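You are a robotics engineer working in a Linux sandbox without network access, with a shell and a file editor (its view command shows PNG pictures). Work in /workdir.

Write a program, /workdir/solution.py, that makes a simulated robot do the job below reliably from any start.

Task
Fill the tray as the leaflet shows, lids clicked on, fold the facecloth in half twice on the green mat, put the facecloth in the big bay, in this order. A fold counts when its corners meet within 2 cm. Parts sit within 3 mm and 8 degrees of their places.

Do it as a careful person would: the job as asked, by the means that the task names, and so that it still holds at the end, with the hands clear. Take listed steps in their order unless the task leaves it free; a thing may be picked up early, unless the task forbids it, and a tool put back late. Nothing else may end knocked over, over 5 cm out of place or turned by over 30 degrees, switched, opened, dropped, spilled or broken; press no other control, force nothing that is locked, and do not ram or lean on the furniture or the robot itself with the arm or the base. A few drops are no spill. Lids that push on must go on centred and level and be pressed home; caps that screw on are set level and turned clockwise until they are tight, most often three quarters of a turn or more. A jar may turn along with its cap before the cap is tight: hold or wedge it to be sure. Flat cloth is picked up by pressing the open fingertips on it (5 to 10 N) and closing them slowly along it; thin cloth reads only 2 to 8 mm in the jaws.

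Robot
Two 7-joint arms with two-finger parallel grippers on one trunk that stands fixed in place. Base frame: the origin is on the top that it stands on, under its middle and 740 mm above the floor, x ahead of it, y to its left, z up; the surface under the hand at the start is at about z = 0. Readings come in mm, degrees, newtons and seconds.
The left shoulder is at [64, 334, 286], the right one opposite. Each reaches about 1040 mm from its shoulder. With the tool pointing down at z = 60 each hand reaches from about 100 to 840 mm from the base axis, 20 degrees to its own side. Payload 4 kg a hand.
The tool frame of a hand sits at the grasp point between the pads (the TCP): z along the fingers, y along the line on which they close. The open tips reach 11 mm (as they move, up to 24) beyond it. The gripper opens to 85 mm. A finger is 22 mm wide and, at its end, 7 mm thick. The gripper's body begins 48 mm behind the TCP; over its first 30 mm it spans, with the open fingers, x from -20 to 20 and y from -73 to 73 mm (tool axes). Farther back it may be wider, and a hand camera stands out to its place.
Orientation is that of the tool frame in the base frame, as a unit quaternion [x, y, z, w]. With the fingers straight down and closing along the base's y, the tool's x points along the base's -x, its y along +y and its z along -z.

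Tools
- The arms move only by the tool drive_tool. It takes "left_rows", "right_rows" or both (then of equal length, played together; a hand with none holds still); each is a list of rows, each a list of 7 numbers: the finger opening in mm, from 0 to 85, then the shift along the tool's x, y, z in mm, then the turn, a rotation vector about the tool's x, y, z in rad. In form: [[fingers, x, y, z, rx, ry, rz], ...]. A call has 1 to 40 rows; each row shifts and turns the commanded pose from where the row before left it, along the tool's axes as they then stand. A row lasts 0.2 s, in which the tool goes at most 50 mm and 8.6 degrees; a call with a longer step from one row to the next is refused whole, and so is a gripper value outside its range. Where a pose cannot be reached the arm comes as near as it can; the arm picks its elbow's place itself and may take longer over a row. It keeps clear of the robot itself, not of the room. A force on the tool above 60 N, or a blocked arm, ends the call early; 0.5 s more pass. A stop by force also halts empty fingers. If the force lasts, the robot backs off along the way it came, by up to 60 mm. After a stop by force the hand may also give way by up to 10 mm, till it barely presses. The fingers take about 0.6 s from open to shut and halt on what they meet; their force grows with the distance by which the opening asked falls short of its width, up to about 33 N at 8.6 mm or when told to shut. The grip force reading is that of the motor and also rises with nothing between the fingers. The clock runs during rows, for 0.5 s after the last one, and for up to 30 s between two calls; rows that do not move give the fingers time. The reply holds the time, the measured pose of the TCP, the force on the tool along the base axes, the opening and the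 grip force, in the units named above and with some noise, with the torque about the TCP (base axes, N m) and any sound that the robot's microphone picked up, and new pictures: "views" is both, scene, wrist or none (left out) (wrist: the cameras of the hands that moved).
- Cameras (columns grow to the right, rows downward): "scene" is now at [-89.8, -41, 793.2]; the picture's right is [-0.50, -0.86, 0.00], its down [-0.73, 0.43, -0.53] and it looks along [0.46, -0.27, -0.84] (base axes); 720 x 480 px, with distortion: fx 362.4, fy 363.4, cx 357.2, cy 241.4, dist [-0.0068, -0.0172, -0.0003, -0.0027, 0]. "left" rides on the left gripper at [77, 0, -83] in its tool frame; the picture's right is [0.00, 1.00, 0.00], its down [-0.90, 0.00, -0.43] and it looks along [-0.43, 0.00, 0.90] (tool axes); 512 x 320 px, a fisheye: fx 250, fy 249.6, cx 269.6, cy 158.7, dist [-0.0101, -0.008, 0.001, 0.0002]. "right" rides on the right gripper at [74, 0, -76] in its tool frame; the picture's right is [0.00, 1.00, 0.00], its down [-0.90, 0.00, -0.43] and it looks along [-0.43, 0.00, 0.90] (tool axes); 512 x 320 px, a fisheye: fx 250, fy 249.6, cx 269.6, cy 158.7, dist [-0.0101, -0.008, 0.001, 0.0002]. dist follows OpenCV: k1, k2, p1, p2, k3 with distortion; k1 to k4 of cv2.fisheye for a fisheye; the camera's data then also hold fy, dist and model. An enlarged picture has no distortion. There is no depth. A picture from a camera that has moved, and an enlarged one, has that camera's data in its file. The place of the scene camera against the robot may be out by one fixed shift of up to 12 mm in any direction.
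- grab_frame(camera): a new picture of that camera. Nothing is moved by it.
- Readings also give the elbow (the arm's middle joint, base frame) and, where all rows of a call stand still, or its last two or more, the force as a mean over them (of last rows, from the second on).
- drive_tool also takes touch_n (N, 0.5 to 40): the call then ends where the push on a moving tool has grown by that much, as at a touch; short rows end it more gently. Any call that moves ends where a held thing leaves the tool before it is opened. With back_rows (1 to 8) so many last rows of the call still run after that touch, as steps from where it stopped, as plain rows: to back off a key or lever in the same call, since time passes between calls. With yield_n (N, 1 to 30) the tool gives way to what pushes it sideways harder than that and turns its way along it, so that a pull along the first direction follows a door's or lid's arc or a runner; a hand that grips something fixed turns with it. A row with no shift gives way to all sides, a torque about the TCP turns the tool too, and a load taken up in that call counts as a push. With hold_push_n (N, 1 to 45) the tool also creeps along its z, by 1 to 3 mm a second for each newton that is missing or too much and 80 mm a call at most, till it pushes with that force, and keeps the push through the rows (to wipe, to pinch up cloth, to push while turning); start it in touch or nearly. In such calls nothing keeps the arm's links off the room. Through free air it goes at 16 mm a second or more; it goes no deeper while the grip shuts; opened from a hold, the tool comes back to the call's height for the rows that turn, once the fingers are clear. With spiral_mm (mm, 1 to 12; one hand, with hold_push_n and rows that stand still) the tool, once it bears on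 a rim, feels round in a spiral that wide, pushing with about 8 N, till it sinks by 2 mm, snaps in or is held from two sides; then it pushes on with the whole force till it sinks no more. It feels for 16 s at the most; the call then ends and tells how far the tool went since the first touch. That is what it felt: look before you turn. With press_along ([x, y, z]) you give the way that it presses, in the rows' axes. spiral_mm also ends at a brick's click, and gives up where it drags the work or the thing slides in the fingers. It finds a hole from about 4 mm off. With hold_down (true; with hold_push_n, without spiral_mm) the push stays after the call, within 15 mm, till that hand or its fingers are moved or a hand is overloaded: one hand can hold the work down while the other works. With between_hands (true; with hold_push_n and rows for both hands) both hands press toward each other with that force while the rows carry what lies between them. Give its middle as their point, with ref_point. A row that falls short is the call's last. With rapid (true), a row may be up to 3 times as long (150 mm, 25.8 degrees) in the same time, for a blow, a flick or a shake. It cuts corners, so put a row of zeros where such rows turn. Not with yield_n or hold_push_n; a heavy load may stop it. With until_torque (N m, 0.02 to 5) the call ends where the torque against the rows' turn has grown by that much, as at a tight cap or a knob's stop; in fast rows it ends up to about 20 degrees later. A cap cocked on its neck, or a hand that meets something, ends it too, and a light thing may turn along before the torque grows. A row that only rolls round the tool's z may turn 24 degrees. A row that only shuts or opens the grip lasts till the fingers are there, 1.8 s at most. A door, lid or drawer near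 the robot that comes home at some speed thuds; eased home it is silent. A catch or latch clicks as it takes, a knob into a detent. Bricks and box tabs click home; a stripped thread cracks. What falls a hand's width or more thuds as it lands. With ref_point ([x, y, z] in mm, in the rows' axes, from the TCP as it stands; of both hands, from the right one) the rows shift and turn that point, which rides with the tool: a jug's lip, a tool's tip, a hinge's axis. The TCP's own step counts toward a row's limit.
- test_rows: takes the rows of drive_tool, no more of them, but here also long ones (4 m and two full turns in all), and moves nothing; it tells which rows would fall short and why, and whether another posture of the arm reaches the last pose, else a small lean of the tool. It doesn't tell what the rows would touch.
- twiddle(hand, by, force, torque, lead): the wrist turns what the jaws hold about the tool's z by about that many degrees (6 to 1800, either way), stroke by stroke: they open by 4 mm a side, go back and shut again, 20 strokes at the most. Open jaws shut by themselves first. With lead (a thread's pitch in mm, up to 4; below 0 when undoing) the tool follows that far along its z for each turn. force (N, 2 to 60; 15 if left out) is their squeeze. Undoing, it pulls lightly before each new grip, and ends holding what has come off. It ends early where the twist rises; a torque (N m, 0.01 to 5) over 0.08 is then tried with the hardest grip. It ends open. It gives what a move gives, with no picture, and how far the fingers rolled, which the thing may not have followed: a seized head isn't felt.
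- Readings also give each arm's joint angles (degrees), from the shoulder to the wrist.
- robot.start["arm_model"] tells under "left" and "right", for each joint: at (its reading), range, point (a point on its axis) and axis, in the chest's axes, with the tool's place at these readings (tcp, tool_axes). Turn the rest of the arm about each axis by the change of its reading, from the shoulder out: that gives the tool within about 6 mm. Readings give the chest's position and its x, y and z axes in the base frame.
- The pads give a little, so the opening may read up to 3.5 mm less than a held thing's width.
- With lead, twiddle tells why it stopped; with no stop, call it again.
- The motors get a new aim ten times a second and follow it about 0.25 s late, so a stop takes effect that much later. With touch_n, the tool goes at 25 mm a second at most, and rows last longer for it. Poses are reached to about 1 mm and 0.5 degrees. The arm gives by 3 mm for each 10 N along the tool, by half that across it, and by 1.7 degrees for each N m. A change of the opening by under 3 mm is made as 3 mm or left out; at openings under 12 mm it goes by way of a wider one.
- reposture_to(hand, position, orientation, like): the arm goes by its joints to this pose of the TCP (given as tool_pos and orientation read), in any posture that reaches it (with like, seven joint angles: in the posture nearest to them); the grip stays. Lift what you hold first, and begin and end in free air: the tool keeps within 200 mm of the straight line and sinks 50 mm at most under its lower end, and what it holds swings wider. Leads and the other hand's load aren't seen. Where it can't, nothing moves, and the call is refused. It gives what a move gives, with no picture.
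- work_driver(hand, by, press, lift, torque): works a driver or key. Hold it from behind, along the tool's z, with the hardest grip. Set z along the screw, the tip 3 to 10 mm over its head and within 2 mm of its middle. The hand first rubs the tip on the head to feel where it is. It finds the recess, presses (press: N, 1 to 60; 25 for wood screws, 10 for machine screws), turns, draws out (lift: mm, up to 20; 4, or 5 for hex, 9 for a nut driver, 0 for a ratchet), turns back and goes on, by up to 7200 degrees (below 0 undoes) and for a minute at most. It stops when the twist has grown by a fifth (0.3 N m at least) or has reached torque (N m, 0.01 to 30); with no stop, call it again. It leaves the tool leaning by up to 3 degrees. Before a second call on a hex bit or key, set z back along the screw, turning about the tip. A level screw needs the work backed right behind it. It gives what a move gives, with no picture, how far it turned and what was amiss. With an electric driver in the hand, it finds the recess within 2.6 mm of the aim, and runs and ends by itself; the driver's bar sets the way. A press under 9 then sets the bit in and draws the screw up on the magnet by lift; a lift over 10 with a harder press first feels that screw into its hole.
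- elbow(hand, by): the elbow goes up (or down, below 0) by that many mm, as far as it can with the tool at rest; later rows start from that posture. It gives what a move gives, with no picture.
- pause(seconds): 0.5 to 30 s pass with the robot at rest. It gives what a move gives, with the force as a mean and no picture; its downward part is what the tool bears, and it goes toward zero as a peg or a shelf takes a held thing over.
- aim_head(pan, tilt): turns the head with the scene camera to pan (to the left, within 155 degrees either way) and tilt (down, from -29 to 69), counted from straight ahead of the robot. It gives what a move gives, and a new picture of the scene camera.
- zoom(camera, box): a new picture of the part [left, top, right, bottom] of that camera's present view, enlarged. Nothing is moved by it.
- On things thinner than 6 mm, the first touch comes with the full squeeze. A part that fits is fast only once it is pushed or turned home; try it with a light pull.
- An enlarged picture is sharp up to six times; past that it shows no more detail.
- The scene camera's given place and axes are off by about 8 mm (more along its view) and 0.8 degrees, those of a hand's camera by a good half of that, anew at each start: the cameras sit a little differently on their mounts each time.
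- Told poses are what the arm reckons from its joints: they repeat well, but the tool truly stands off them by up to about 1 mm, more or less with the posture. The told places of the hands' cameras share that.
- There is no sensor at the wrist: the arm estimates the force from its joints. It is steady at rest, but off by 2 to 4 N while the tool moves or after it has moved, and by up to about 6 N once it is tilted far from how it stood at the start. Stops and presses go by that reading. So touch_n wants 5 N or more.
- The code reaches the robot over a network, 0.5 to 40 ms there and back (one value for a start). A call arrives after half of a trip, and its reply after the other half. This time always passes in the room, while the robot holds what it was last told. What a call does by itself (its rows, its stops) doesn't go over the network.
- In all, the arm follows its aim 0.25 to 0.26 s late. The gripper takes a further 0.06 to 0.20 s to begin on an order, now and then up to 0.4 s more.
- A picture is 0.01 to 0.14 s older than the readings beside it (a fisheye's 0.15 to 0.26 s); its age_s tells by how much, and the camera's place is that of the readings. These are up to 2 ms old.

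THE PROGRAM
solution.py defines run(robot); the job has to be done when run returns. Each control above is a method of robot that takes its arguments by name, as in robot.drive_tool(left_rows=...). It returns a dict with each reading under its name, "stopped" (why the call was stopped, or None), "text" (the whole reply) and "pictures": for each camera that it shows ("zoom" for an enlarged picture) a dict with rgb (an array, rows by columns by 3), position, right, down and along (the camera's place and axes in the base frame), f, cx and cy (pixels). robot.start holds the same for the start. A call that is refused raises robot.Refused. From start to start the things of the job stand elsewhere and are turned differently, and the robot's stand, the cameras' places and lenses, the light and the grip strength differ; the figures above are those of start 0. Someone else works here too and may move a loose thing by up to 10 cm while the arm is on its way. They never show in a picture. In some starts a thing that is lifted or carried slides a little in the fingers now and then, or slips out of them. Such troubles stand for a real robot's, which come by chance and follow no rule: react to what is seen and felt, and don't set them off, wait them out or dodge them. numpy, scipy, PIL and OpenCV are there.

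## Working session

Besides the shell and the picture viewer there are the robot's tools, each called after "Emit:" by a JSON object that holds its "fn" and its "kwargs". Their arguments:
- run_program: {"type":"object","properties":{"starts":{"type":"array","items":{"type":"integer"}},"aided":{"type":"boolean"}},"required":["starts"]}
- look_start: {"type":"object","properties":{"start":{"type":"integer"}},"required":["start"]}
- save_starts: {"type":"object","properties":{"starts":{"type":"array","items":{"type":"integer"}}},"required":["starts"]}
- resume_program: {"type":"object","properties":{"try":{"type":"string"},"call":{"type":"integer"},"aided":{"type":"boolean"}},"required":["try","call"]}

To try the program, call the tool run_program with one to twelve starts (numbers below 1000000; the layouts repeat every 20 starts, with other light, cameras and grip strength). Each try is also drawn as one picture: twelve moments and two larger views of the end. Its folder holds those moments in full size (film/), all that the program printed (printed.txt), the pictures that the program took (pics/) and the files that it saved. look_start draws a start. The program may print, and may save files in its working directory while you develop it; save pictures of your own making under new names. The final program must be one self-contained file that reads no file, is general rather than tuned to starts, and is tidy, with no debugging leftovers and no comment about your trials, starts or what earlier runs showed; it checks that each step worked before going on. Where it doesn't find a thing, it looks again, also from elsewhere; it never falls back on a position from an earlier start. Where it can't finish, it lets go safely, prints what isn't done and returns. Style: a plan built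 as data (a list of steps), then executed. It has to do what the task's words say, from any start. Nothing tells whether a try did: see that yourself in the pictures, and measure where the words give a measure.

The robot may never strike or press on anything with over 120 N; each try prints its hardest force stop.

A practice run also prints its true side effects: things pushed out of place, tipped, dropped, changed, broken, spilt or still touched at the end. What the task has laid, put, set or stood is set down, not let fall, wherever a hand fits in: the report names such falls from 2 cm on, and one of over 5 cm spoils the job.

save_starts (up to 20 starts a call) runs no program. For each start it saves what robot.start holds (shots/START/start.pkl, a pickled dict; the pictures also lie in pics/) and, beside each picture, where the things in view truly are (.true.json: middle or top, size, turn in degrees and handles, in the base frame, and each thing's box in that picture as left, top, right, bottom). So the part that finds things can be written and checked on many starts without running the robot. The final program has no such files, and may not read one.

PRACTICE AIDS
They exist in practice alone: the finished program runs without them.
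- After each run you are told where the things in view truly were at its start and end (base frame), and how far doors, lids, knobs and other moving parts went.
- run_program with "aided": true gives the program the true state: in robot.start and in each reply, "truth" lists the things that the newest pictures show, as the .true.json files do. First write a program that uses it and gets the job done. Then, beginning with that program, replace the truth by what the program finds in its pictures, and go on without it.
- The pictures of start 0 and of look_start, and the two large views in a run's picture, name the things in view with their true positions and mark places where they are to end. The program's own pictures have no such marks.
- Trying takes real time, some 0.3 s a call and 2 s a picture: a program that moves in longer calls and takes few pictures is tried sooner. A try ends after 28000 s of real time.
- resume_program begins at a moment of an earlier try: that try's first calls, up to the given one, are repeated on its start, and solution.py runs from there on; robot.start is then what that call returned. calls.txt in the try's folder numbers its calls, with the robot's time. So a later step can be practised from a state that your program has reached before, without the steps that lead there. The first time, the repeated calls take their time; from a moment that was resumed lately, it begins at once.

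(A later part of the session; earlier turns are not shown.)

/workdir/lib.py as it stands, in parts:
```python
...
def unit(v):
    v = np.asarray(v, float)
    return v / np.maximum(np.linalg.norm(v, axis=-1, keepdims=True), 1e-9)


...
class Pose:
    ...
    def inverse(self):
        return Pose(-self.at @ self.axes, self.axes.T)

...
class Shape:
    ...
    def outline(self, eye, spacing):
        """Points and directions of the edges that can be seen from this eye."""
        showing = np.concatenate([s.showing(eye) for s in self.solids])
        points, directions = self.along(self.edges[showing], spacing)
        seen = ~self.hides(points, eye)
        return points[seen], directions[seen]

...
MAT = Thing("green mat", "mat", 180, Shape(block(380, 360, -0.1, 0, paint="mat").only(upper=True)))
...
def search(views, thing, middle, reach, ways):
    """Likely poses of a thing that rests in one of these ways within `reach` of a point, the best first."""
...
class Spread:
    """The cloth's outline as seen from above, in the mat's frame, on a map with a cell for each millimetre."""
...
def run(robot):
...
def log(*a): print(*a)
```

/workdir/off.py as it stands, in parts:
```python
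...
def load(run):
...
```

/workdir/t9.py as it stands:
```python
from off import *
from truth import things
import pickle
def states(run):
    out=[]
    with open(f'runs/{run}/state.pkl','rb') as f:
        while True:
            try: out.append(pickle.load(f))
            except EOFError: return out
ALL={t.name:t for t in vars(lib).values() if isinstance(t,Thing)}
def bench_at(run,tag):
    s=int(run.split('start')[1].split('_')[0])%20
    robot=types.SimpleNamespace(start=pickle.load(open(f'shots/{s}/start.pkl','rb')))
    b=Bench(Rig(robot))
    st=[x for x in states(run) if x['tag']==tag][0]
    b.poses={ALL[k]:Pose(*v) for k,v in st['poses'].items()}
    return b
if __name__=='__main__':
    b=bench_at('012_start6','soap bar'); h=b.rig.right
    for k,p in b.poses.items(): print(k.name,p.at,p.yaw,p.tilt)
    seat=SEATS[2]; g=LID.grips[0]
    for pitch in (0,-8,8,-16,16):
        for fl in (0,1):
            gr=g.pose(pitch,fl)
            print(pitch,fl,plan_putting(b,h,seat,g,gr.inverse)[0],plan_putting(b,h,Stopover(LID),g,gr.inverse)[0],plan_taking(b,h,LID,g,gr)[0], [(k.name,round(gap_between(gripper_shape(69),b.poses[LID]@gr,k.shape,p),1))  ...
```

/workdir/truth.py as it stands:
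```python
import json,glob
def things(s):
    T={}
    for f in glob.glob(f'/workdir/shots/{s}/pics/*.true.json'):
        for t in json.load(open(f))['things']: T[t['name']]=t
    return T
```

```bash
cd /workdir; python3 cl.py $(cd runs; ls -d 035_*) | sed 's/short[0-9]*//g; s/ true \[[^]]*\] n[0-9]*//g; s/if time.time.*//; s/see[0-9]* //g; s/ > >//g' | tr -d '\n' | sed 's/== /\n/g' | cut -c1-1100; echo; python3 fd.py 035 | sort -u -t'|' -k1,1 -k2.1,2.20; python3 fc.py 035
```

```text
035_start172  .24 S0 PL w4.4 0:19  | .52 PR w6.8 2:9  .3 PL w8.8 0:81 lay307 >  | .41 PL w4.8 1:16 lay272 >  .65 S1 PL w4.4 0:19 PR w4.4 3:20  | .74 S-1 PL w4.4 1:18 PR w4.4 2:11 >  .72 S1 PL w4.4 0:19 PR w4.4 3:20  | .78 S-1 PL w6.1 1:19 PR w8.5 2:10 >  .73 S1 PL w4.4 0:18 PR w4.4 3:20  | .78 S-1 PL w4.4 1:20 PR w4.4 2:17 > GAP 6 64.5 PL w11.2 1:68 PR w7.1 3:121 GAP 6 4.5 PR w7.5 2:51 GAP 12 30.19 PR w9.9 3:128 GAP 12 28.95 PR w11.2 3:128 GAP 12 27.76 PR w8.8 3:93  .25 S0 PL w0.3 0:60  | .24 PL w0.0 0:106 
035_start173  .23 S0 PL w7.3 0:48  | .46 PR w6.7 2:14  .47 PL w4.8 0:53 lay331 >  | .36 PL w6.7 3:19 lay229 >  .39 S0 PR w4.5 0:16  | .33 PL w13.2 1:45 lay279 >  .29 PL w3.9 3:31 lay198 >  | .6 S1 PL w4.5 2:21 PR w3.6 1:17 >  .74 S-1 PL w4.5 3:15 PR w4.5 0:9 > GAP 6 7.72 PR w10.9 1:55 GAP 12 17.44 PR w3.6 1:98  | .28 S0 PL w0.0 3:36  .28 PL w0.0 3:39  | .29 PL w4.5 0:33  .43 PR w7.6 2:19  | .43 PL w5.3 0:86 lay332 > 
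035_start174  .24 S0 PL w8.4 0:29  | .47 PR w5.9 2:19  .45 PL w7.8 0:55 lay308 >  | .39 PL w5.9 3:6 lay250 >  .74 S1 PL w6.5 0:22 PR w4.0 3:19  | .68 S-1 PL w5.9 1:15 PR w4.0 2:3 > GAP 6 15.7 PL w8.7 1:110 PR w5.9 2:116 GAP 6 18.55  .51 S0 PR w8.1 3:19  | .52 PL w7.8 1:14  .38 PR w7.1 2:84  | .28 PL w12.1 0:47 lay245 >  .27  | .25  .28 S0 PL w7.8 1:24  | .32 PR w10.5 3:78  .19  | .2 S0 PL w7.1 3:36 
035_start175  .24 S0 PL w3.6 0:50  | .5 PR w4.4 2:23  .37 PL w8.4 0:51 lay334 >  | .36 PL w4.0 3:24 lay234 >  .72 S1 PL w4.0 0:29 PR w4.0 3:28  | .71 S-1 PL w4.4 1:12 PR w4.8 2:11 > GAP 6 16.5 GAP 6 16.5  .53 S0 PR w7.6 2:16  | .52 PL w4.8 0:20  .52 PR w8.8 3:21  | .53 PL w3.6 1:87 lay333 >  .33 PL w4.0 0:16 lay225 >  | .66 S1 PL w4.0 1:31 PR w4.0 0:28  .71 S-1 PL w4.4 2:13 PR w3.6 3:8 > GAP 6 16.0 PL w4.4 2:109 PR w5.2 3:113 GAP 6 27.0  | .54 S0 PR w6.8 3:17 
035_start176  .24 S0 PL w12.4 0:52  | .56 PR w6.7 2:18  .6 PL w6.3 0:88 lay333 >  | .37 PL w7.6 3:20 lay253 >  .69 S1 PL w4.4 0:30 PR w4.4 3:26  | .72 S-1 PL w6.7 1:14 PR w7.6 2:13 > GAP 6 13.5 PL w7.6 1:114 PR w6.7 2:117 GAP 6 19.0  .53 S0 PR w8.4 2:8  | .52 PL w4.0 1:26  .57 PR w12.8 3:27  | .45 PL w4.8 2:58 lay302 >  .52 PL w8.0 2:20 lay250 >  | .57 S1 PL w4.4 1:32 PR w8.4 3:11  .41 S0 PR w6.3 2:20  | .38 PL w8.4 0:38 lay304 >  .42 PL w10.5 1:6 lay244 
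035_start177  .23 S0 PL w2.8 0:55  | .38 PR w7.7 2:14  .44 PL w7.3 0:85 lay330 >  | .33  .41 PL w6.6 0:81 lay333 >  | .31  .43 S0 PL w4.5 0:16  | .53 PR w4.5 2:29  .48 PL w5.9 0:85 lay325 >  | .36 PL w6.3 1:19 lay229 >  .7 S1 PL w6.3 0:21 PR w4.5 3:20  | .73 S-1 PL w5.9 1:13 PR w4.5 2:9 > GAP 6 9.0 PR w7.7 3:52 GAP 12 21.3 PR w10.5 1:131 GAP 12 20.08 PR w10.8 3:132 GAP 12 19.21 PR w7.7 3:98  .22 S0 PL w4.5 1:95  | .42 PR w8.4 3:27 
035_start178  .21 S0 PL w4.4 0:32  | .35 PR w3.6 2:17  .35 PL w12.1 3:67 lay247 >  | .3  .38 PL w8.8 3:75 lay251 >  | .31  .44 S0 PR w4.1 0:18  | .39 PL w6.8 2:33 lay310 >  .4 PL w10.0 3:14 lay218 >  | .35 S0 PR w4.4 1:34  .31 PL w6.5 1:45 lay237 >  | .38  .35 PL w12.1 1:114 lay185 >  | .39 PL w6.8 2:21 lay162 >  .34 S0 PL w3.2 1:36  | .53 PR w4.1 2:22 
035_start179  .24 S0 PL w4.4 0:53  | .46 PR w4.4 2:27  .45 PL w5.9 0:72 lay334 >  | .37 PL w6.7 1:21 lay228 >  .73 S1 PL w6.3 0:24 PR w7.8 3:16  | .76 S-1 PL w6.7 1:15 PR w4.1 2:12 > GAP 6 18.51 PL w7.8 1:112 PR w5.5 3:118 GAP 6 13.5  .51 S0 PR w7.0 2:10  | .28 PL w8.9 1:120 lay177 >  .3 PL w8.9 1:37 lay180 >  | .41 S0 PR w5.5 0:17  .34 PL w8.1 2:22 lay186 >  | .38 PL w6.7 3:19 lay239 >  .61 S1 PL w7.0 2:25  | .59 PR w4.1 1:15  .48 PL w4.4 3:61 lay334 >  | .34 PL w7.0 2:21 lay245 
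035_start180  .24 S0 PL w3.6 0:58  | .56 PR w4.3 2:27  .47 PL w4.1 0:52 lay335 >  | .36 PL w4.3 1:29 lay233 >  .73 S1 PL w4.1 0:31 PR w4.1 3:28  | .7 S-1 PL w4.3 1:16 PR w4.3 2:9 > GAP 6 14.15 PR w7.2 3:51 GAP 12 21.96 PR w3.6 3:94  .27 S0 PL w5.3 1:71  | .4 PR w4.8 3:20  .37 PL w4.1 1:70 lay316 >  | .4 PL w4.1 2:32 lay244 >  .71 S1 PL w4.1 1:21 PR w4.1 0:27  | .72 S-1 PL w4.3 2:10 PR w4.1 3:6 > GAP 6 17.5 GAP 6 17.5  .52 S0 PR w7.2 3:16  | .34 guard PL w4.3 1:39 
035_start181  .24 S0 PL w7.2 0:54  | .43 PR w4.3 2:18  .56 PL w7.7 0:56 lay334 >  | .35 PL w4.3 3:24 lay251 >  .69 S1 PL w4.3 0:19 PR w4.8 3:26  | .73 S-1 PL w4.8 1:10 PR w4.3 2:15 > GAP 6 15.5 PR w8.9 3:56 GAP 12 13.5 PR w11.3 3:128 > STOWED 20.23 [-84.4 -77.3 -8.] [76. 81. -8 PR w4.1 3:94  .32 S0 PR w4.3 1:56  | .27  .29 S0 PR w6.7 3:23  | .37 PL w7.7 0:28 lay216 >  .5 PL w4.3 0:18 lay227 >  | .63 S1 PL w5.5 1:18 PR w4.8 2:18 >  .78 S-1 PL w4.8 0:9 PR w4.3 3:16 > GAP 6 11.0 
035_start182  .24 S0 PL w4.3 0:53  | .5 PR w5.7 2:20  .53 PL w4.9 0:83 lay327 >  | .37 PL w5.9 1:20 lay242 >  .72 S1 PL w4.1 0:23 PR w4.1 3:26  | .73 S-1 PL w5.1 1:14 PR w4.3 2:8 >  .69 S1 PL w3.5 0:26 PR w4.1 3:26  | .67 S-1 PL w10.0 1:15 PR w3.5 2:15 >  .63 S1 PL w8.4 0:21 PR w4.3 3:17 >  | .72 S-1 PL w4.3 1:21 PR w3.5 2:15 >  .67 S1 PL w4.3 0:35 PR w4.1 3:16  | .7 S-1 PL w4.1 1:21 PR w4.1 2:10 >  .66 S0 PR w4.1 3:16  | .41 PL w5.9 1:41 lay335 >  .5 PL w6.5 2:19 lay235 >  | .54 S0 PR w4.9 1:22 
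035_start183  .23 S0 PL w8.3 0:54  | .48 PR w4.3 2:16  .55 PL w4.7 0:87 lay334 >  | .37 PL w4.3 3:24 lay248 >  .7 S1 PL w4.0 0:29 PR w4.3 3:29  | .7 S-1 PL w6.1 1:12 PR w7.2 2:13 > GAP 6 15.5 PL w4.7 1:107 PR w4.7 2:112 GAP 6 21.0  .51 S0 PR w8.3 2:13  | .51 PL w3.2 1:15  .63 PR w9.4 3:21  | .42 PL w4.0 1:80 lay334 >  .49 PL w4.0 2:31 lay250 >  | .72 S1 PL w4.0 1:21 PR w4.0 0:30  .72 S-1 PL w4.3 2:11 PR w4.0 3:15 > GAP 6 12.5 PL w4.7 2:109 PR w6.8 3:109 

035 172 | p  13   0 t  1.4 f 1.7 ln  2 z 3.6 cz  2 drag  5 off -57 | p -12  -0 t  2.6 f 1.2 ln 12 z 4.8 cz  1 drag  1 off   3
035 172 | p  25 -95 t  4.6 f 0.1 ln 14 z 6.5 cz 32 drag  0 off  -7 | p -23 -158 t  5.0 f-0.6 ln 18 z 7.1 cz 12 drag  1 off  -5
035 173 | p  14  -2 t  0.3 f 1.4 ln  4 z 3.0 cz  8 drag  1 off  -7 | p -11  -0 t  1.8 f 4.1 ln 12 z 4.9 cz  8 drag -1 off   0
035 174 | p  16  -1 t  0.1 f 3.5 ln  8 z 3.7 cz  5 drag  7 off -16 | p  -5  -2 t  1.4 f 2.3 ln 12 z 4.9 cz  4 drag -3 off  -5
035 174 | p  28 -144 t  2.0 f 1.0 ln  8 z 4.7 cz 12 drag  1 off -13 | p -20 -154 t  4.9 f 0.8 ln 18 z 5.6 cz 18 drag -0 off -23
035 175 | p  13  -6 t  0.5 f 3.2 ln  2 z 3.8 cz  5 drag  1 off -18 | p -11  -7 t  1.8 f 4.1 ln 12 z 3.9 cz  3 drag  0 off -11
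035 175 | p  14  -4 t  0.2 f 5.1 ln  2 z 5.2 cz  8 drag -0 off -17 | p -10  -6 t  1.9 f 3.1 ln 12 z 4.3 cz  4 drag -3 off  -5
035 175 | p  27 -148 t  6.0 f 2.7 ln 21 z 9.3 cz 12 drag  4 off -29 | p -26 -152 t  6.0 f 2.7 ln 21 z 7.3 cz 14 drag  0 off  -9
035 176 | p  14  -6 t  0.2 f 1.5 ln  2 z 2.8 cz  5 drag  3 off -17 | p -15  -3 t  2.8 f 5.5 ln 12 z 5.8 cz  5 drag -0 off  -3
035 176 | p  34 -145 t  1.8 f 2.9 ln  8 z 4.7 cz 12 drag  1 off -22 | p -24 -154 t  5.0 f 1.8 ln 18 z 6.4 cz 17 drag  0 off -11
035 177 | p  14  -1 t  1.4 f 2.6 ln 12 z 4.8 cz  7 drag  4 off -10 | p -13   0 t  1.9 f 2.7 ln 12 z 5.0 cz  6 drag -1 off  -1
035 179 | p  18  -2 t  1.8 f 2.9 ln 12 z 4.9 cz  8 drag 26 off -14 | p  -4   1 t  2.0 f 1.8 ln 12 z 3.7 cz  1 drag -11 off   5
035 179 | p  24 -146 t  2.3 f 2.2 ln  8 z 4.8 cz  8 drag  0 off -16 | p -26 -156 t  5.9 f 1.2 ln 21 z 8.0 cz 10 drag  4 off  -6
035 180 | p  14  -1 t  2.1 f 3.7 ln 12 z 5.5 cz  4 drag -0 off -22 | p  -9  -4 t  1.9 f 3.2 ln 12 z 4.6 cz  5 drag  0 off  -4
035 180 | p  16  -3 t  0.6 f 4.2 ln  2 z 7.0 cz 10 drag  9 off -12 | p -12  -3 t  2.0 f 3.5 ln 12 z 6.6 cz  6 drag -6 off -10
035 181 | p  11   0 t  0.0 f 4.0 ln  2 z 3.2 cz  7 drag  6 off  -3 | p -10   1 t  2.9 f 1.6 ln 12 z 4.4 cz  1 drag -2 off   3
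035 181 | p  11  -3 t  0.0 f 2.3 ln  2 z 6.2 cz  8 drag  2 off -10 | p -12   0 t  2.4 f 1.7 ln 12 z 4.8 cz  1 drag  0 off   1
035 183 | p  12  -5 t  0.1 f 3.8 ln  2 z 3.1 cz  5 drag -1 off -17 | p -16  -2 t  1.9 f 4.1 ln 12 z 5.3 cz  4 drag  6 off  -9
035 183 | p  12  -8 t  0.4 f 3.5 ln  4 z 3.1 cz  4 drag  0 off -15 | p -16  -7 t  2.0 f 2.1 ln 12 z 4.9 cz  7 drag -1 off  -7
035 183 | p  40 -146 t  6.4 f 1.7 ln 25 z 11.2 cz 11 drag  4 off -24 | p -16 -151 t  4.7 f 1.1 ln 14 z 6.1 cz 17 drag  0 off -16
035 172 f1 L  -4  -7 R   1  -5 | w 7.5 held TR  73 -14 BR  84 -16 | TL  -4  -7 TR -15 -14 BR   0  -8 z 21 24 max 21 meas 30
035 172 f1 L   7  -4 R   6 -15 | w 9.9 held TR  13 -13 BR   9   2 | TL   7  -5 TR  14 -14 BR   9   3 z 20 23 max 20 meas 29
035 172 f1 L   5  -7 R  -1 -18 | w 11.2 held TR  10 -15 BR  12   3 | TL   5  -6 TR   9 -14 BR  10   4 z 21 22 max 18 meas 28
035 173 f1 L  -6  -7 R -10   0 | w 10.9 held TR  51  -2 BR  74 -11 | TL  -7  -5 TR  -5  -6 BR   7  -2 z 15 24 max 14 meas 17
035 177 f1 L  -5 -10 R  -9  -1 | w 7.7 held TR  65  -6 BR  79 -14 | TL  -5 -11 TR -15  -8 BR  -6  -4 z 14 19 max 17 meas 21
035 177 f1 L  10   6 R   9  -2 | w 10.5 held TR  17  -3 BR   6   2 | TL  11   6 TR  17  -2 BR   5   2 z 14 19 max 17 meas 20
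035 177 f1 L  13   1 R   9  -9 | w 10.8 held TR  15  -6 BR   6   4 | TL  13   1 TR  15  -6 BR   6   4 z 14 20 max 16 meas 19
035 180 f1 L -11 -12 R -13 -10 | w 7.2 held TR  28 -17 BR  73 -24 | TL -10 -12 TR  -9 -22 BR   0 -11 z 15 20 max 24 meas 22
035 181 f1 L  -6  -3 R -17   3 | w 8.9 held TR  34   1 BR  78 -14 | TL  -6  -3 TR  -2  -4 BR   8   0 z 15 20 max 14 meas 14 | TL   0  -3 TR   7  -8 BR  20  -3 max 20 meas 20
```

```bash
cd /workdir; cat > fh.py <<'EOF'
"""fold 1: what is seen while held against the outcome"""
from t9 import *
import re
def T(l):
    m=re.search(r'T(\[\[.*?\]\])',l); return np.array(eval(m[1]),float) if m else None
N=lambda l:int(re.search(r' n(\d+)',l)[1])
pt=lambda l:np.array(re.search(r'\[(.*?)\]',l)[1].split(),float)
rows=[]
for f in sorted(sum((glob.glob(f'runs/{r}*/log.txt') for r in sys.argv[1:]),[])):
    L=open(f).read().split('\n'); run=f.split('/')[1]; vs=None
    for i,l in enumerate(L):
        if not (l.startswith('  gap left') and L[i-1].startswith('  corner right') and L[i-2].startswith('  corner left')): continue
        if vs is None:
            vs={v.n:v for v in load(run)}; b=bench_at(run,'stage')
        g=re.findall(r'\b[lr](\d):(\d+)',L[i-1]); tl,tr=int(g[0][0]),int(g[1][0]); bl=(2*tl-tr)%4; br=(2*tr-tl)%4
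        c=T(L[i+1]); h=T(L[i-1])
        if c is None: continue
        x=unit((c[br]-c[bl])*[1,1,0]); R=np.array([x,[-x[1],x[0],0],[0,0,1]])
        s=max(k for k in range(i) if L[k].startswith('  see')); c0=T(L[s]); P=[k for k in range(s,i) if L[k].startswith('  pinch')]
        for side,(t,bo) in enumerate(((tl,bl),(tr,br))):
            D=[]
            for k in (i-8+side,i-5+side,i-2+side):
                try: v=vs[N(L[k])]
                except Exception: D.append(0); continue
                sp=Spread(b,[v],7); o=(sp.outline[sp.sure]-T(L[k])[bo])@R.T; o=o[(abs(o[:,0]*(1-2*side)-35)<15)&(o[:,1]<-100)]
                D.append(-np.median(o[:,1]) if len(o) else 0)
            tip=R@(b.poses[MAT].inverse@(v.tool@[0,0,24])-h[bo])
            rows.append((side,(R@(c[t]-c[bo]))[1],f"{run[:3]} {run[9:]} p {(pt(L[P[side]])-c0[t,:2])[1]:3.0f} t {float(L[P[side]-1].split()[1]):4.1f} w {re.search(r' w (\S+)',L[P[side]])[1]} depth {D[0]:3.0f} {D[1]:3.0f} {D[2]:3.0f} tip {tip[0]:3.0f} {tip[1]:3.0f} held {(R@(h[t]-h[bo])-tip).round().astype(int)} off {(R@(c[t]-c[bo]))[:2].round().astype(int)} n{v.n}"))
for s,_,r in sorted(rows): print('LR'[s],r)
EOF
python3 fh.py 033 034 035
```

```text
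(no output)
```

```bash
cd /workdir; sed -i "s/L=open(f).read().split('\\\\n'); run/L=[l for l in open(f).read().split('\\\\n') if not l.startswith('   lines')]; run/" fh.py; python3 fh.py 033 034 035
```

```text
L 034 168 p   5 t  1.8 w 6.1 depth 144 144 146 tip   8 -50 held [-17 -15  -7] off [ 10 -73] n108
L 034 171 p   4 t  2.1 w 4.3 depth 144 149 147 tip   9 -49 held [-16 -15  -6] off [  1 -70] n110
L 033 150 p   2 t  4.1 w 4.0 depth 143 139 139 tip   7 -39 held [-9  0  1] off [ -4 -57] n150
L 035 172 p   0 t  1.4 w 4.4 depth 146   0   0 tip   4 -46 held [-11 -14  -8] off [  3 -57] n166
L 034 169 p   4 t  1.5 w 3.9 depth   0   0   0 tip   5 -47 held [-11 -15  -7] off [  1 -50] n109
L 035 180 p  -1 t  2.1 w 4.3 depth 145   0   0 tip  -5 -52 held [-10   0   1] off [-11 -22] n218
L 035 175 p  -6 t  0.5 w 4.4 depth   0   0   0 tip   1 -47 held [-11  -1   1] off [-10 -18] n105
L 035 176 p  -6 t  0.2 w 6.7 depth   0   0   0 tip   5 -51 held [-14  -1   2] off [-11 -17] n105
L 035 183 p  -5 t  0.1 w 6.1 depth   0   0   0 tip   5 -49 held [-11   0   2] off [ -7 -17] n105
L 035 175 p  -4 t  0.2 w 4.4 depth   0   0   0 tip   5 -49 held [-14  -1   3] off [ -8 -17] n206
L 035 174 p  -1 t  0.1 w 5.9 depth   0   0   0 tip   6 -49 held [-14  -1   4] off [ -7 -16] n105
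L 035 183 p  -8 t  0.4 w 4.3 depth   0   0 156 tip   7 -51 held [-11  -1   2] off [ -2 -15] n216
L 035 179 p  -2 t  1.8 w 6.7 depth 160 155 154 tip   9 -57 held [-13  -3   6] off [-10 -14] n105
L 035 180 p  -3 t  0.6 w 4.3 depth   0   0   0 tip   5 -53 held [-15  -1   4] off [-11 -12] n105
L 035 177 p  -1 t  1.4 w 5.9 depth   0   0   0 tip   4 -47 held [-11  -1   5] off [ -5 -10] n160
L 035 181 p  -3 t  0.0 w 4.8 depth   0   0   0 tip   5 -47 held [-9 -1  1] off [ -4 -10] n239
L 035 173 p  -2 t  0.3 w 4.5 depth   0   0   0 tip   8 -48 held [-14   0   7] off [-6 -7] n141
L 034 161 p  -2 t  0.2 w 4.0 depth   0   0   0 tip   2 -49 held [-14  -2   5] off [-11  -7] n109
L 034 163 p  -2 t  0.3 w 4.1 depth 157 153 154 tip   7 -52 held [-16  -2   1] off [-11  -6] n110
L 034 158 p   0 t -0.6 w 4.4 depth 156 155   0 tip   7 -50 held [-15  -1   6] off [-10  -5] n111
L 034 162 p   3 t  1.9 w 4.0 depth 152 148 149 tip   6 -50 held [-10 -14  -7] off [-4 -4] n110
L 035 181 p   0 t  0.0 w 4.8 depth   0   0   0 tip   5 -46 held [-9 -1  4] off [-6 -3] n106
L 034 157 p   8 t  2.2 w 4.5 depth 142 141 141 tip   8 -52 held [-15 -17  -5] off [-6 -2] n109
L 033 144 p  -2 t  0.7 w 6.3 depth   0   0   0 tip   8 -38 held [-14  -1   6] off [-4  1] n134
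L 033 152 p  -2 t  1.3 w 6.9 depth   0 148 149 tip   7 -41 held [-11  -1   2] off [-6  5] n103
L 033 149 p  -1 t  1.3 w 4.5 depth 145 143 141 tip  13 -42 held [ -9 -14  -8] off [3 6] n101
L 033 151 p  -2 t  0.4 w 6.5 depth 148 148 149 tip  10 -43 held [-7  0  7] off [-4  6] n101
L 033 155 p   0 t  0.2 w 4.5 depth 144 141 141 tip  11 -40 held [ -4 -13  -8] off [1 7] n101
L 033 148 p  -2 t  0.2 w 6.1 depth 147   0 145 tip   5 -36 held [-7 -2  3] off [-3  7] n100
L 033 153 p  -1 t  0.2 w 4.3 depth 150 150 149 tip  11 -39 held [-13  -1   0] off [-2  8] n101
L 033 146 p  -1 t  0.5 w 6.8 depth 143 140 139 tip  13 -38 held [-13  -1   5] off [1 9] n101
L 033 154 p  -1 t  0.6 w 7.6 depth 152 147 146 tip   9 -41 held [-6 -2  4] off [ 0 10] n101
L 033 145 p  -1 t  1.4 w 6.1 depth 139 138 140 tip   7 -54 held [-11  -3   0] off [ 0 14] n133
R 033 150 p -18 t  4.8 w 4.3 depth 143 140 139 tip -15 -42 held [-12  -6  -5] off [-26 -57] n151
R 034 171 p  -1 t  2.7 w 4.0 depth 152 152 149 tip -20 -43 held [ 14 -10  -6] off [ -5 -56] n111
R 035 175 p  -8 t  1.8 w 4.8 depth   0 156 156 tip -25 -46 held [10  0  2] off [-15 -11] n106
R 035 180 p  -4 t  2.0 w 4.3 depth 154 153 155 tip -20 -46 held [ 9 -1  2] off [-13 -10] n106
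R 035 183 p  -4 t  1.9 w 7.2 depth 153 149 150 tip -21 -49 held [14 -1  2] off [-6 -9] n106
R 035 183 p  -8 t  2.0 w 4.0 depth 149 148 147 tip -21 -46 held [14 -1  4] off [-8 -7] n217
R 035 175 p  -7 t  1.9 w 3.6 depth 150 151 152 tip -24 -42 held [ 9 -1  1] off [-17  -5] n207
R 035 174 p  -3 t  1.4 w 4.0 depth 154 153 154 tip -22 -48 held [ 3 -1  0] off [-18  -5] n106
R 035 180 p  -7 t  1.9 w 4.1 depth 154 148 147 tip -26 -46 held [ 6 -1  1] off [-15  -4] n219
R 035 176 p  -4 t  2.8 w 7.6 depth 154 150 150 tip -22 -47 held [14 -1  3] off [-11  -3] n106
R 035 177 p  -1 t  1.9 w 4.5 depth 154 153 153 tip -24 -47 held [ 8 -2  4] off [-9 -1] n161
R 035 173 p  -2 t  1.8 w 4.5 depth 151 152 153 tip -21 -48 held [ 9 -2  5] off [-10   0] n142
R 035 181 p  -1 t  2.4 w 4.3 depth 152 154 154 tip -22 -48 held [ 10 -12  -7] off [-15   1] n240
R 034 161 p   2 t  3.3 w 5.3 depth 149 150 151 tip -21 -49 held [ 15 -12  -5] off [-11   2] n110
R 035 181 p  -1 t  2.9 w 4.3 depth 152 153 152 tip -24 -46 held [ 11 -14  -5] off [-17   3] n107
R 035 172 p  -1 t  2.6 w 4.4 depth 151 153 154 tip -21 -48 held [ 15 -10  -6] off [-8  3] n167
R 034 158 p  -3 t  2.5 w 6.5 depth 148 150 149 tip -18 -45 held [  6 -11  -8] off [-8  4] n112
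R 034 157 p   1 t  3.6 w 4.5 depth 152 153 152 tip -19 -46 held [ 15 -11  -6] off [-9  4] n110
R 035 179 p  -1 t  2.0 w 4.1 depth 153 151 150 tip -19 -44 held [  3 -15  -5] off [-22   5] n106
R 034 163 p   3 t  3.0 w 4.4 depth 150 151 150 tip -18 -46 held [ 12 -13  -7] off [-10   5] n111
R 034 162 p   2 t  3.3 w 4.0 depth 151 151 150 tip -23 -47 held [ 16 -13  -6] off [-12   5] n111
R 033 145 p  -2 t  1.3 w 6.7 depth 155 157 157 tip  -6 -37 held [ 5 -1 -1] off [-7  6] n134
R 034 169 p   2 t  3.1 w 3.9 depth 149 149 150 tip -25 -47 held [ 15 -12  -7] off [-13   6] n110
R 033 152 p  -1 t  2.5 w 6.9 depth 150 150 151 tip -14 -41 held [  7 -11  -7] off [-10   7] n104
R 033 148 p  -1 t  3.2 w 4.5 depth 150 149 148 tip -14 -40 held [ 14 -14  -4] off [-1  8] n101
R 034 168 p  -0 t  3.0 w 6.5 depth 152 152 151 tip -18 -45 held [ 12 -10  -7] off [-13   8] n109
R 033 151 p  -1 t  3.2 w 4.4 depth 149 146 147 tip -15 -42 held [ 12 -12  -7] off [-6  8] n102
R 033 146 p  -2 t  3.2 w 4.4 depth 149 146 146 tip -16 -43 held [19 -6 -5] off [ 1 10] n102
R 033 154 p   1 t  3.6 w 4.6 depth 147 146 145 tip  -9 -38 held [ 13 -11  -7] off [ 0 10] n102
R 033 149 p   2 t  3.2 w 3.8 depth 146 142 142 tip -15 -40 held [21 -9 -4] off [ 2 11] n102
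R 033 144 p  -2 t  2.2 w 4.4 depth 148 145 146 tip -14 -40 held [ 12 -10  -7] off [-6 12] n135
R 033 155 p   3 t  3.4 w 3.8 depth 145 141 141 tip -17 -38 held [ 17 -15  -4] off [-5 12] n102
R 033 153 p   3 t  3.3 w 4.0 depth 147 142 143 tip -12 -39 held [ 14 -14  -5] off [-2 13] n102
```

```bash
cd /workdir; ls; wc -l src/*
```

```text
__pycache__
a.py
b.py
build.py
cl.py
cl.sh
dev
dev0.py
ed.py
fa.py
fb.py
fc.py
fd.py
fe.py
ff.py
fg.py
fh.py
fitdims.py
g_cloth_old.py
lg.sh
lib.py
lint.py
m1.py
m2.py
mock.py
mont.py
mounts.pkl
off.py
pics
runs
shots
solution.py
src
src_bak_029
src_bak_032
src_bak_034
st.py
start0
sv.py
t1.py
t10.py
t11.py
t12.py
t13.py
t14.py
t15.py
t16.py
t17.py
t18.py
t19.py
t2.py
t20.py
t21.py
t22.py
t23.py
t3.py
t4.py
t5.py
t6.py
t7.py
t8.py
t9.py
truth.py
v
   113 src/a_base.py
   121 src/a_pictures.py
   200 src/b_robot.py
   291 src/c_shapes.py
   327 src/d_fit.py
   322 src/e_bench.py
   409 src/f_parts.py
   648 src/g_cloth.py
    65 src/h_plan.py
  2496 total
```

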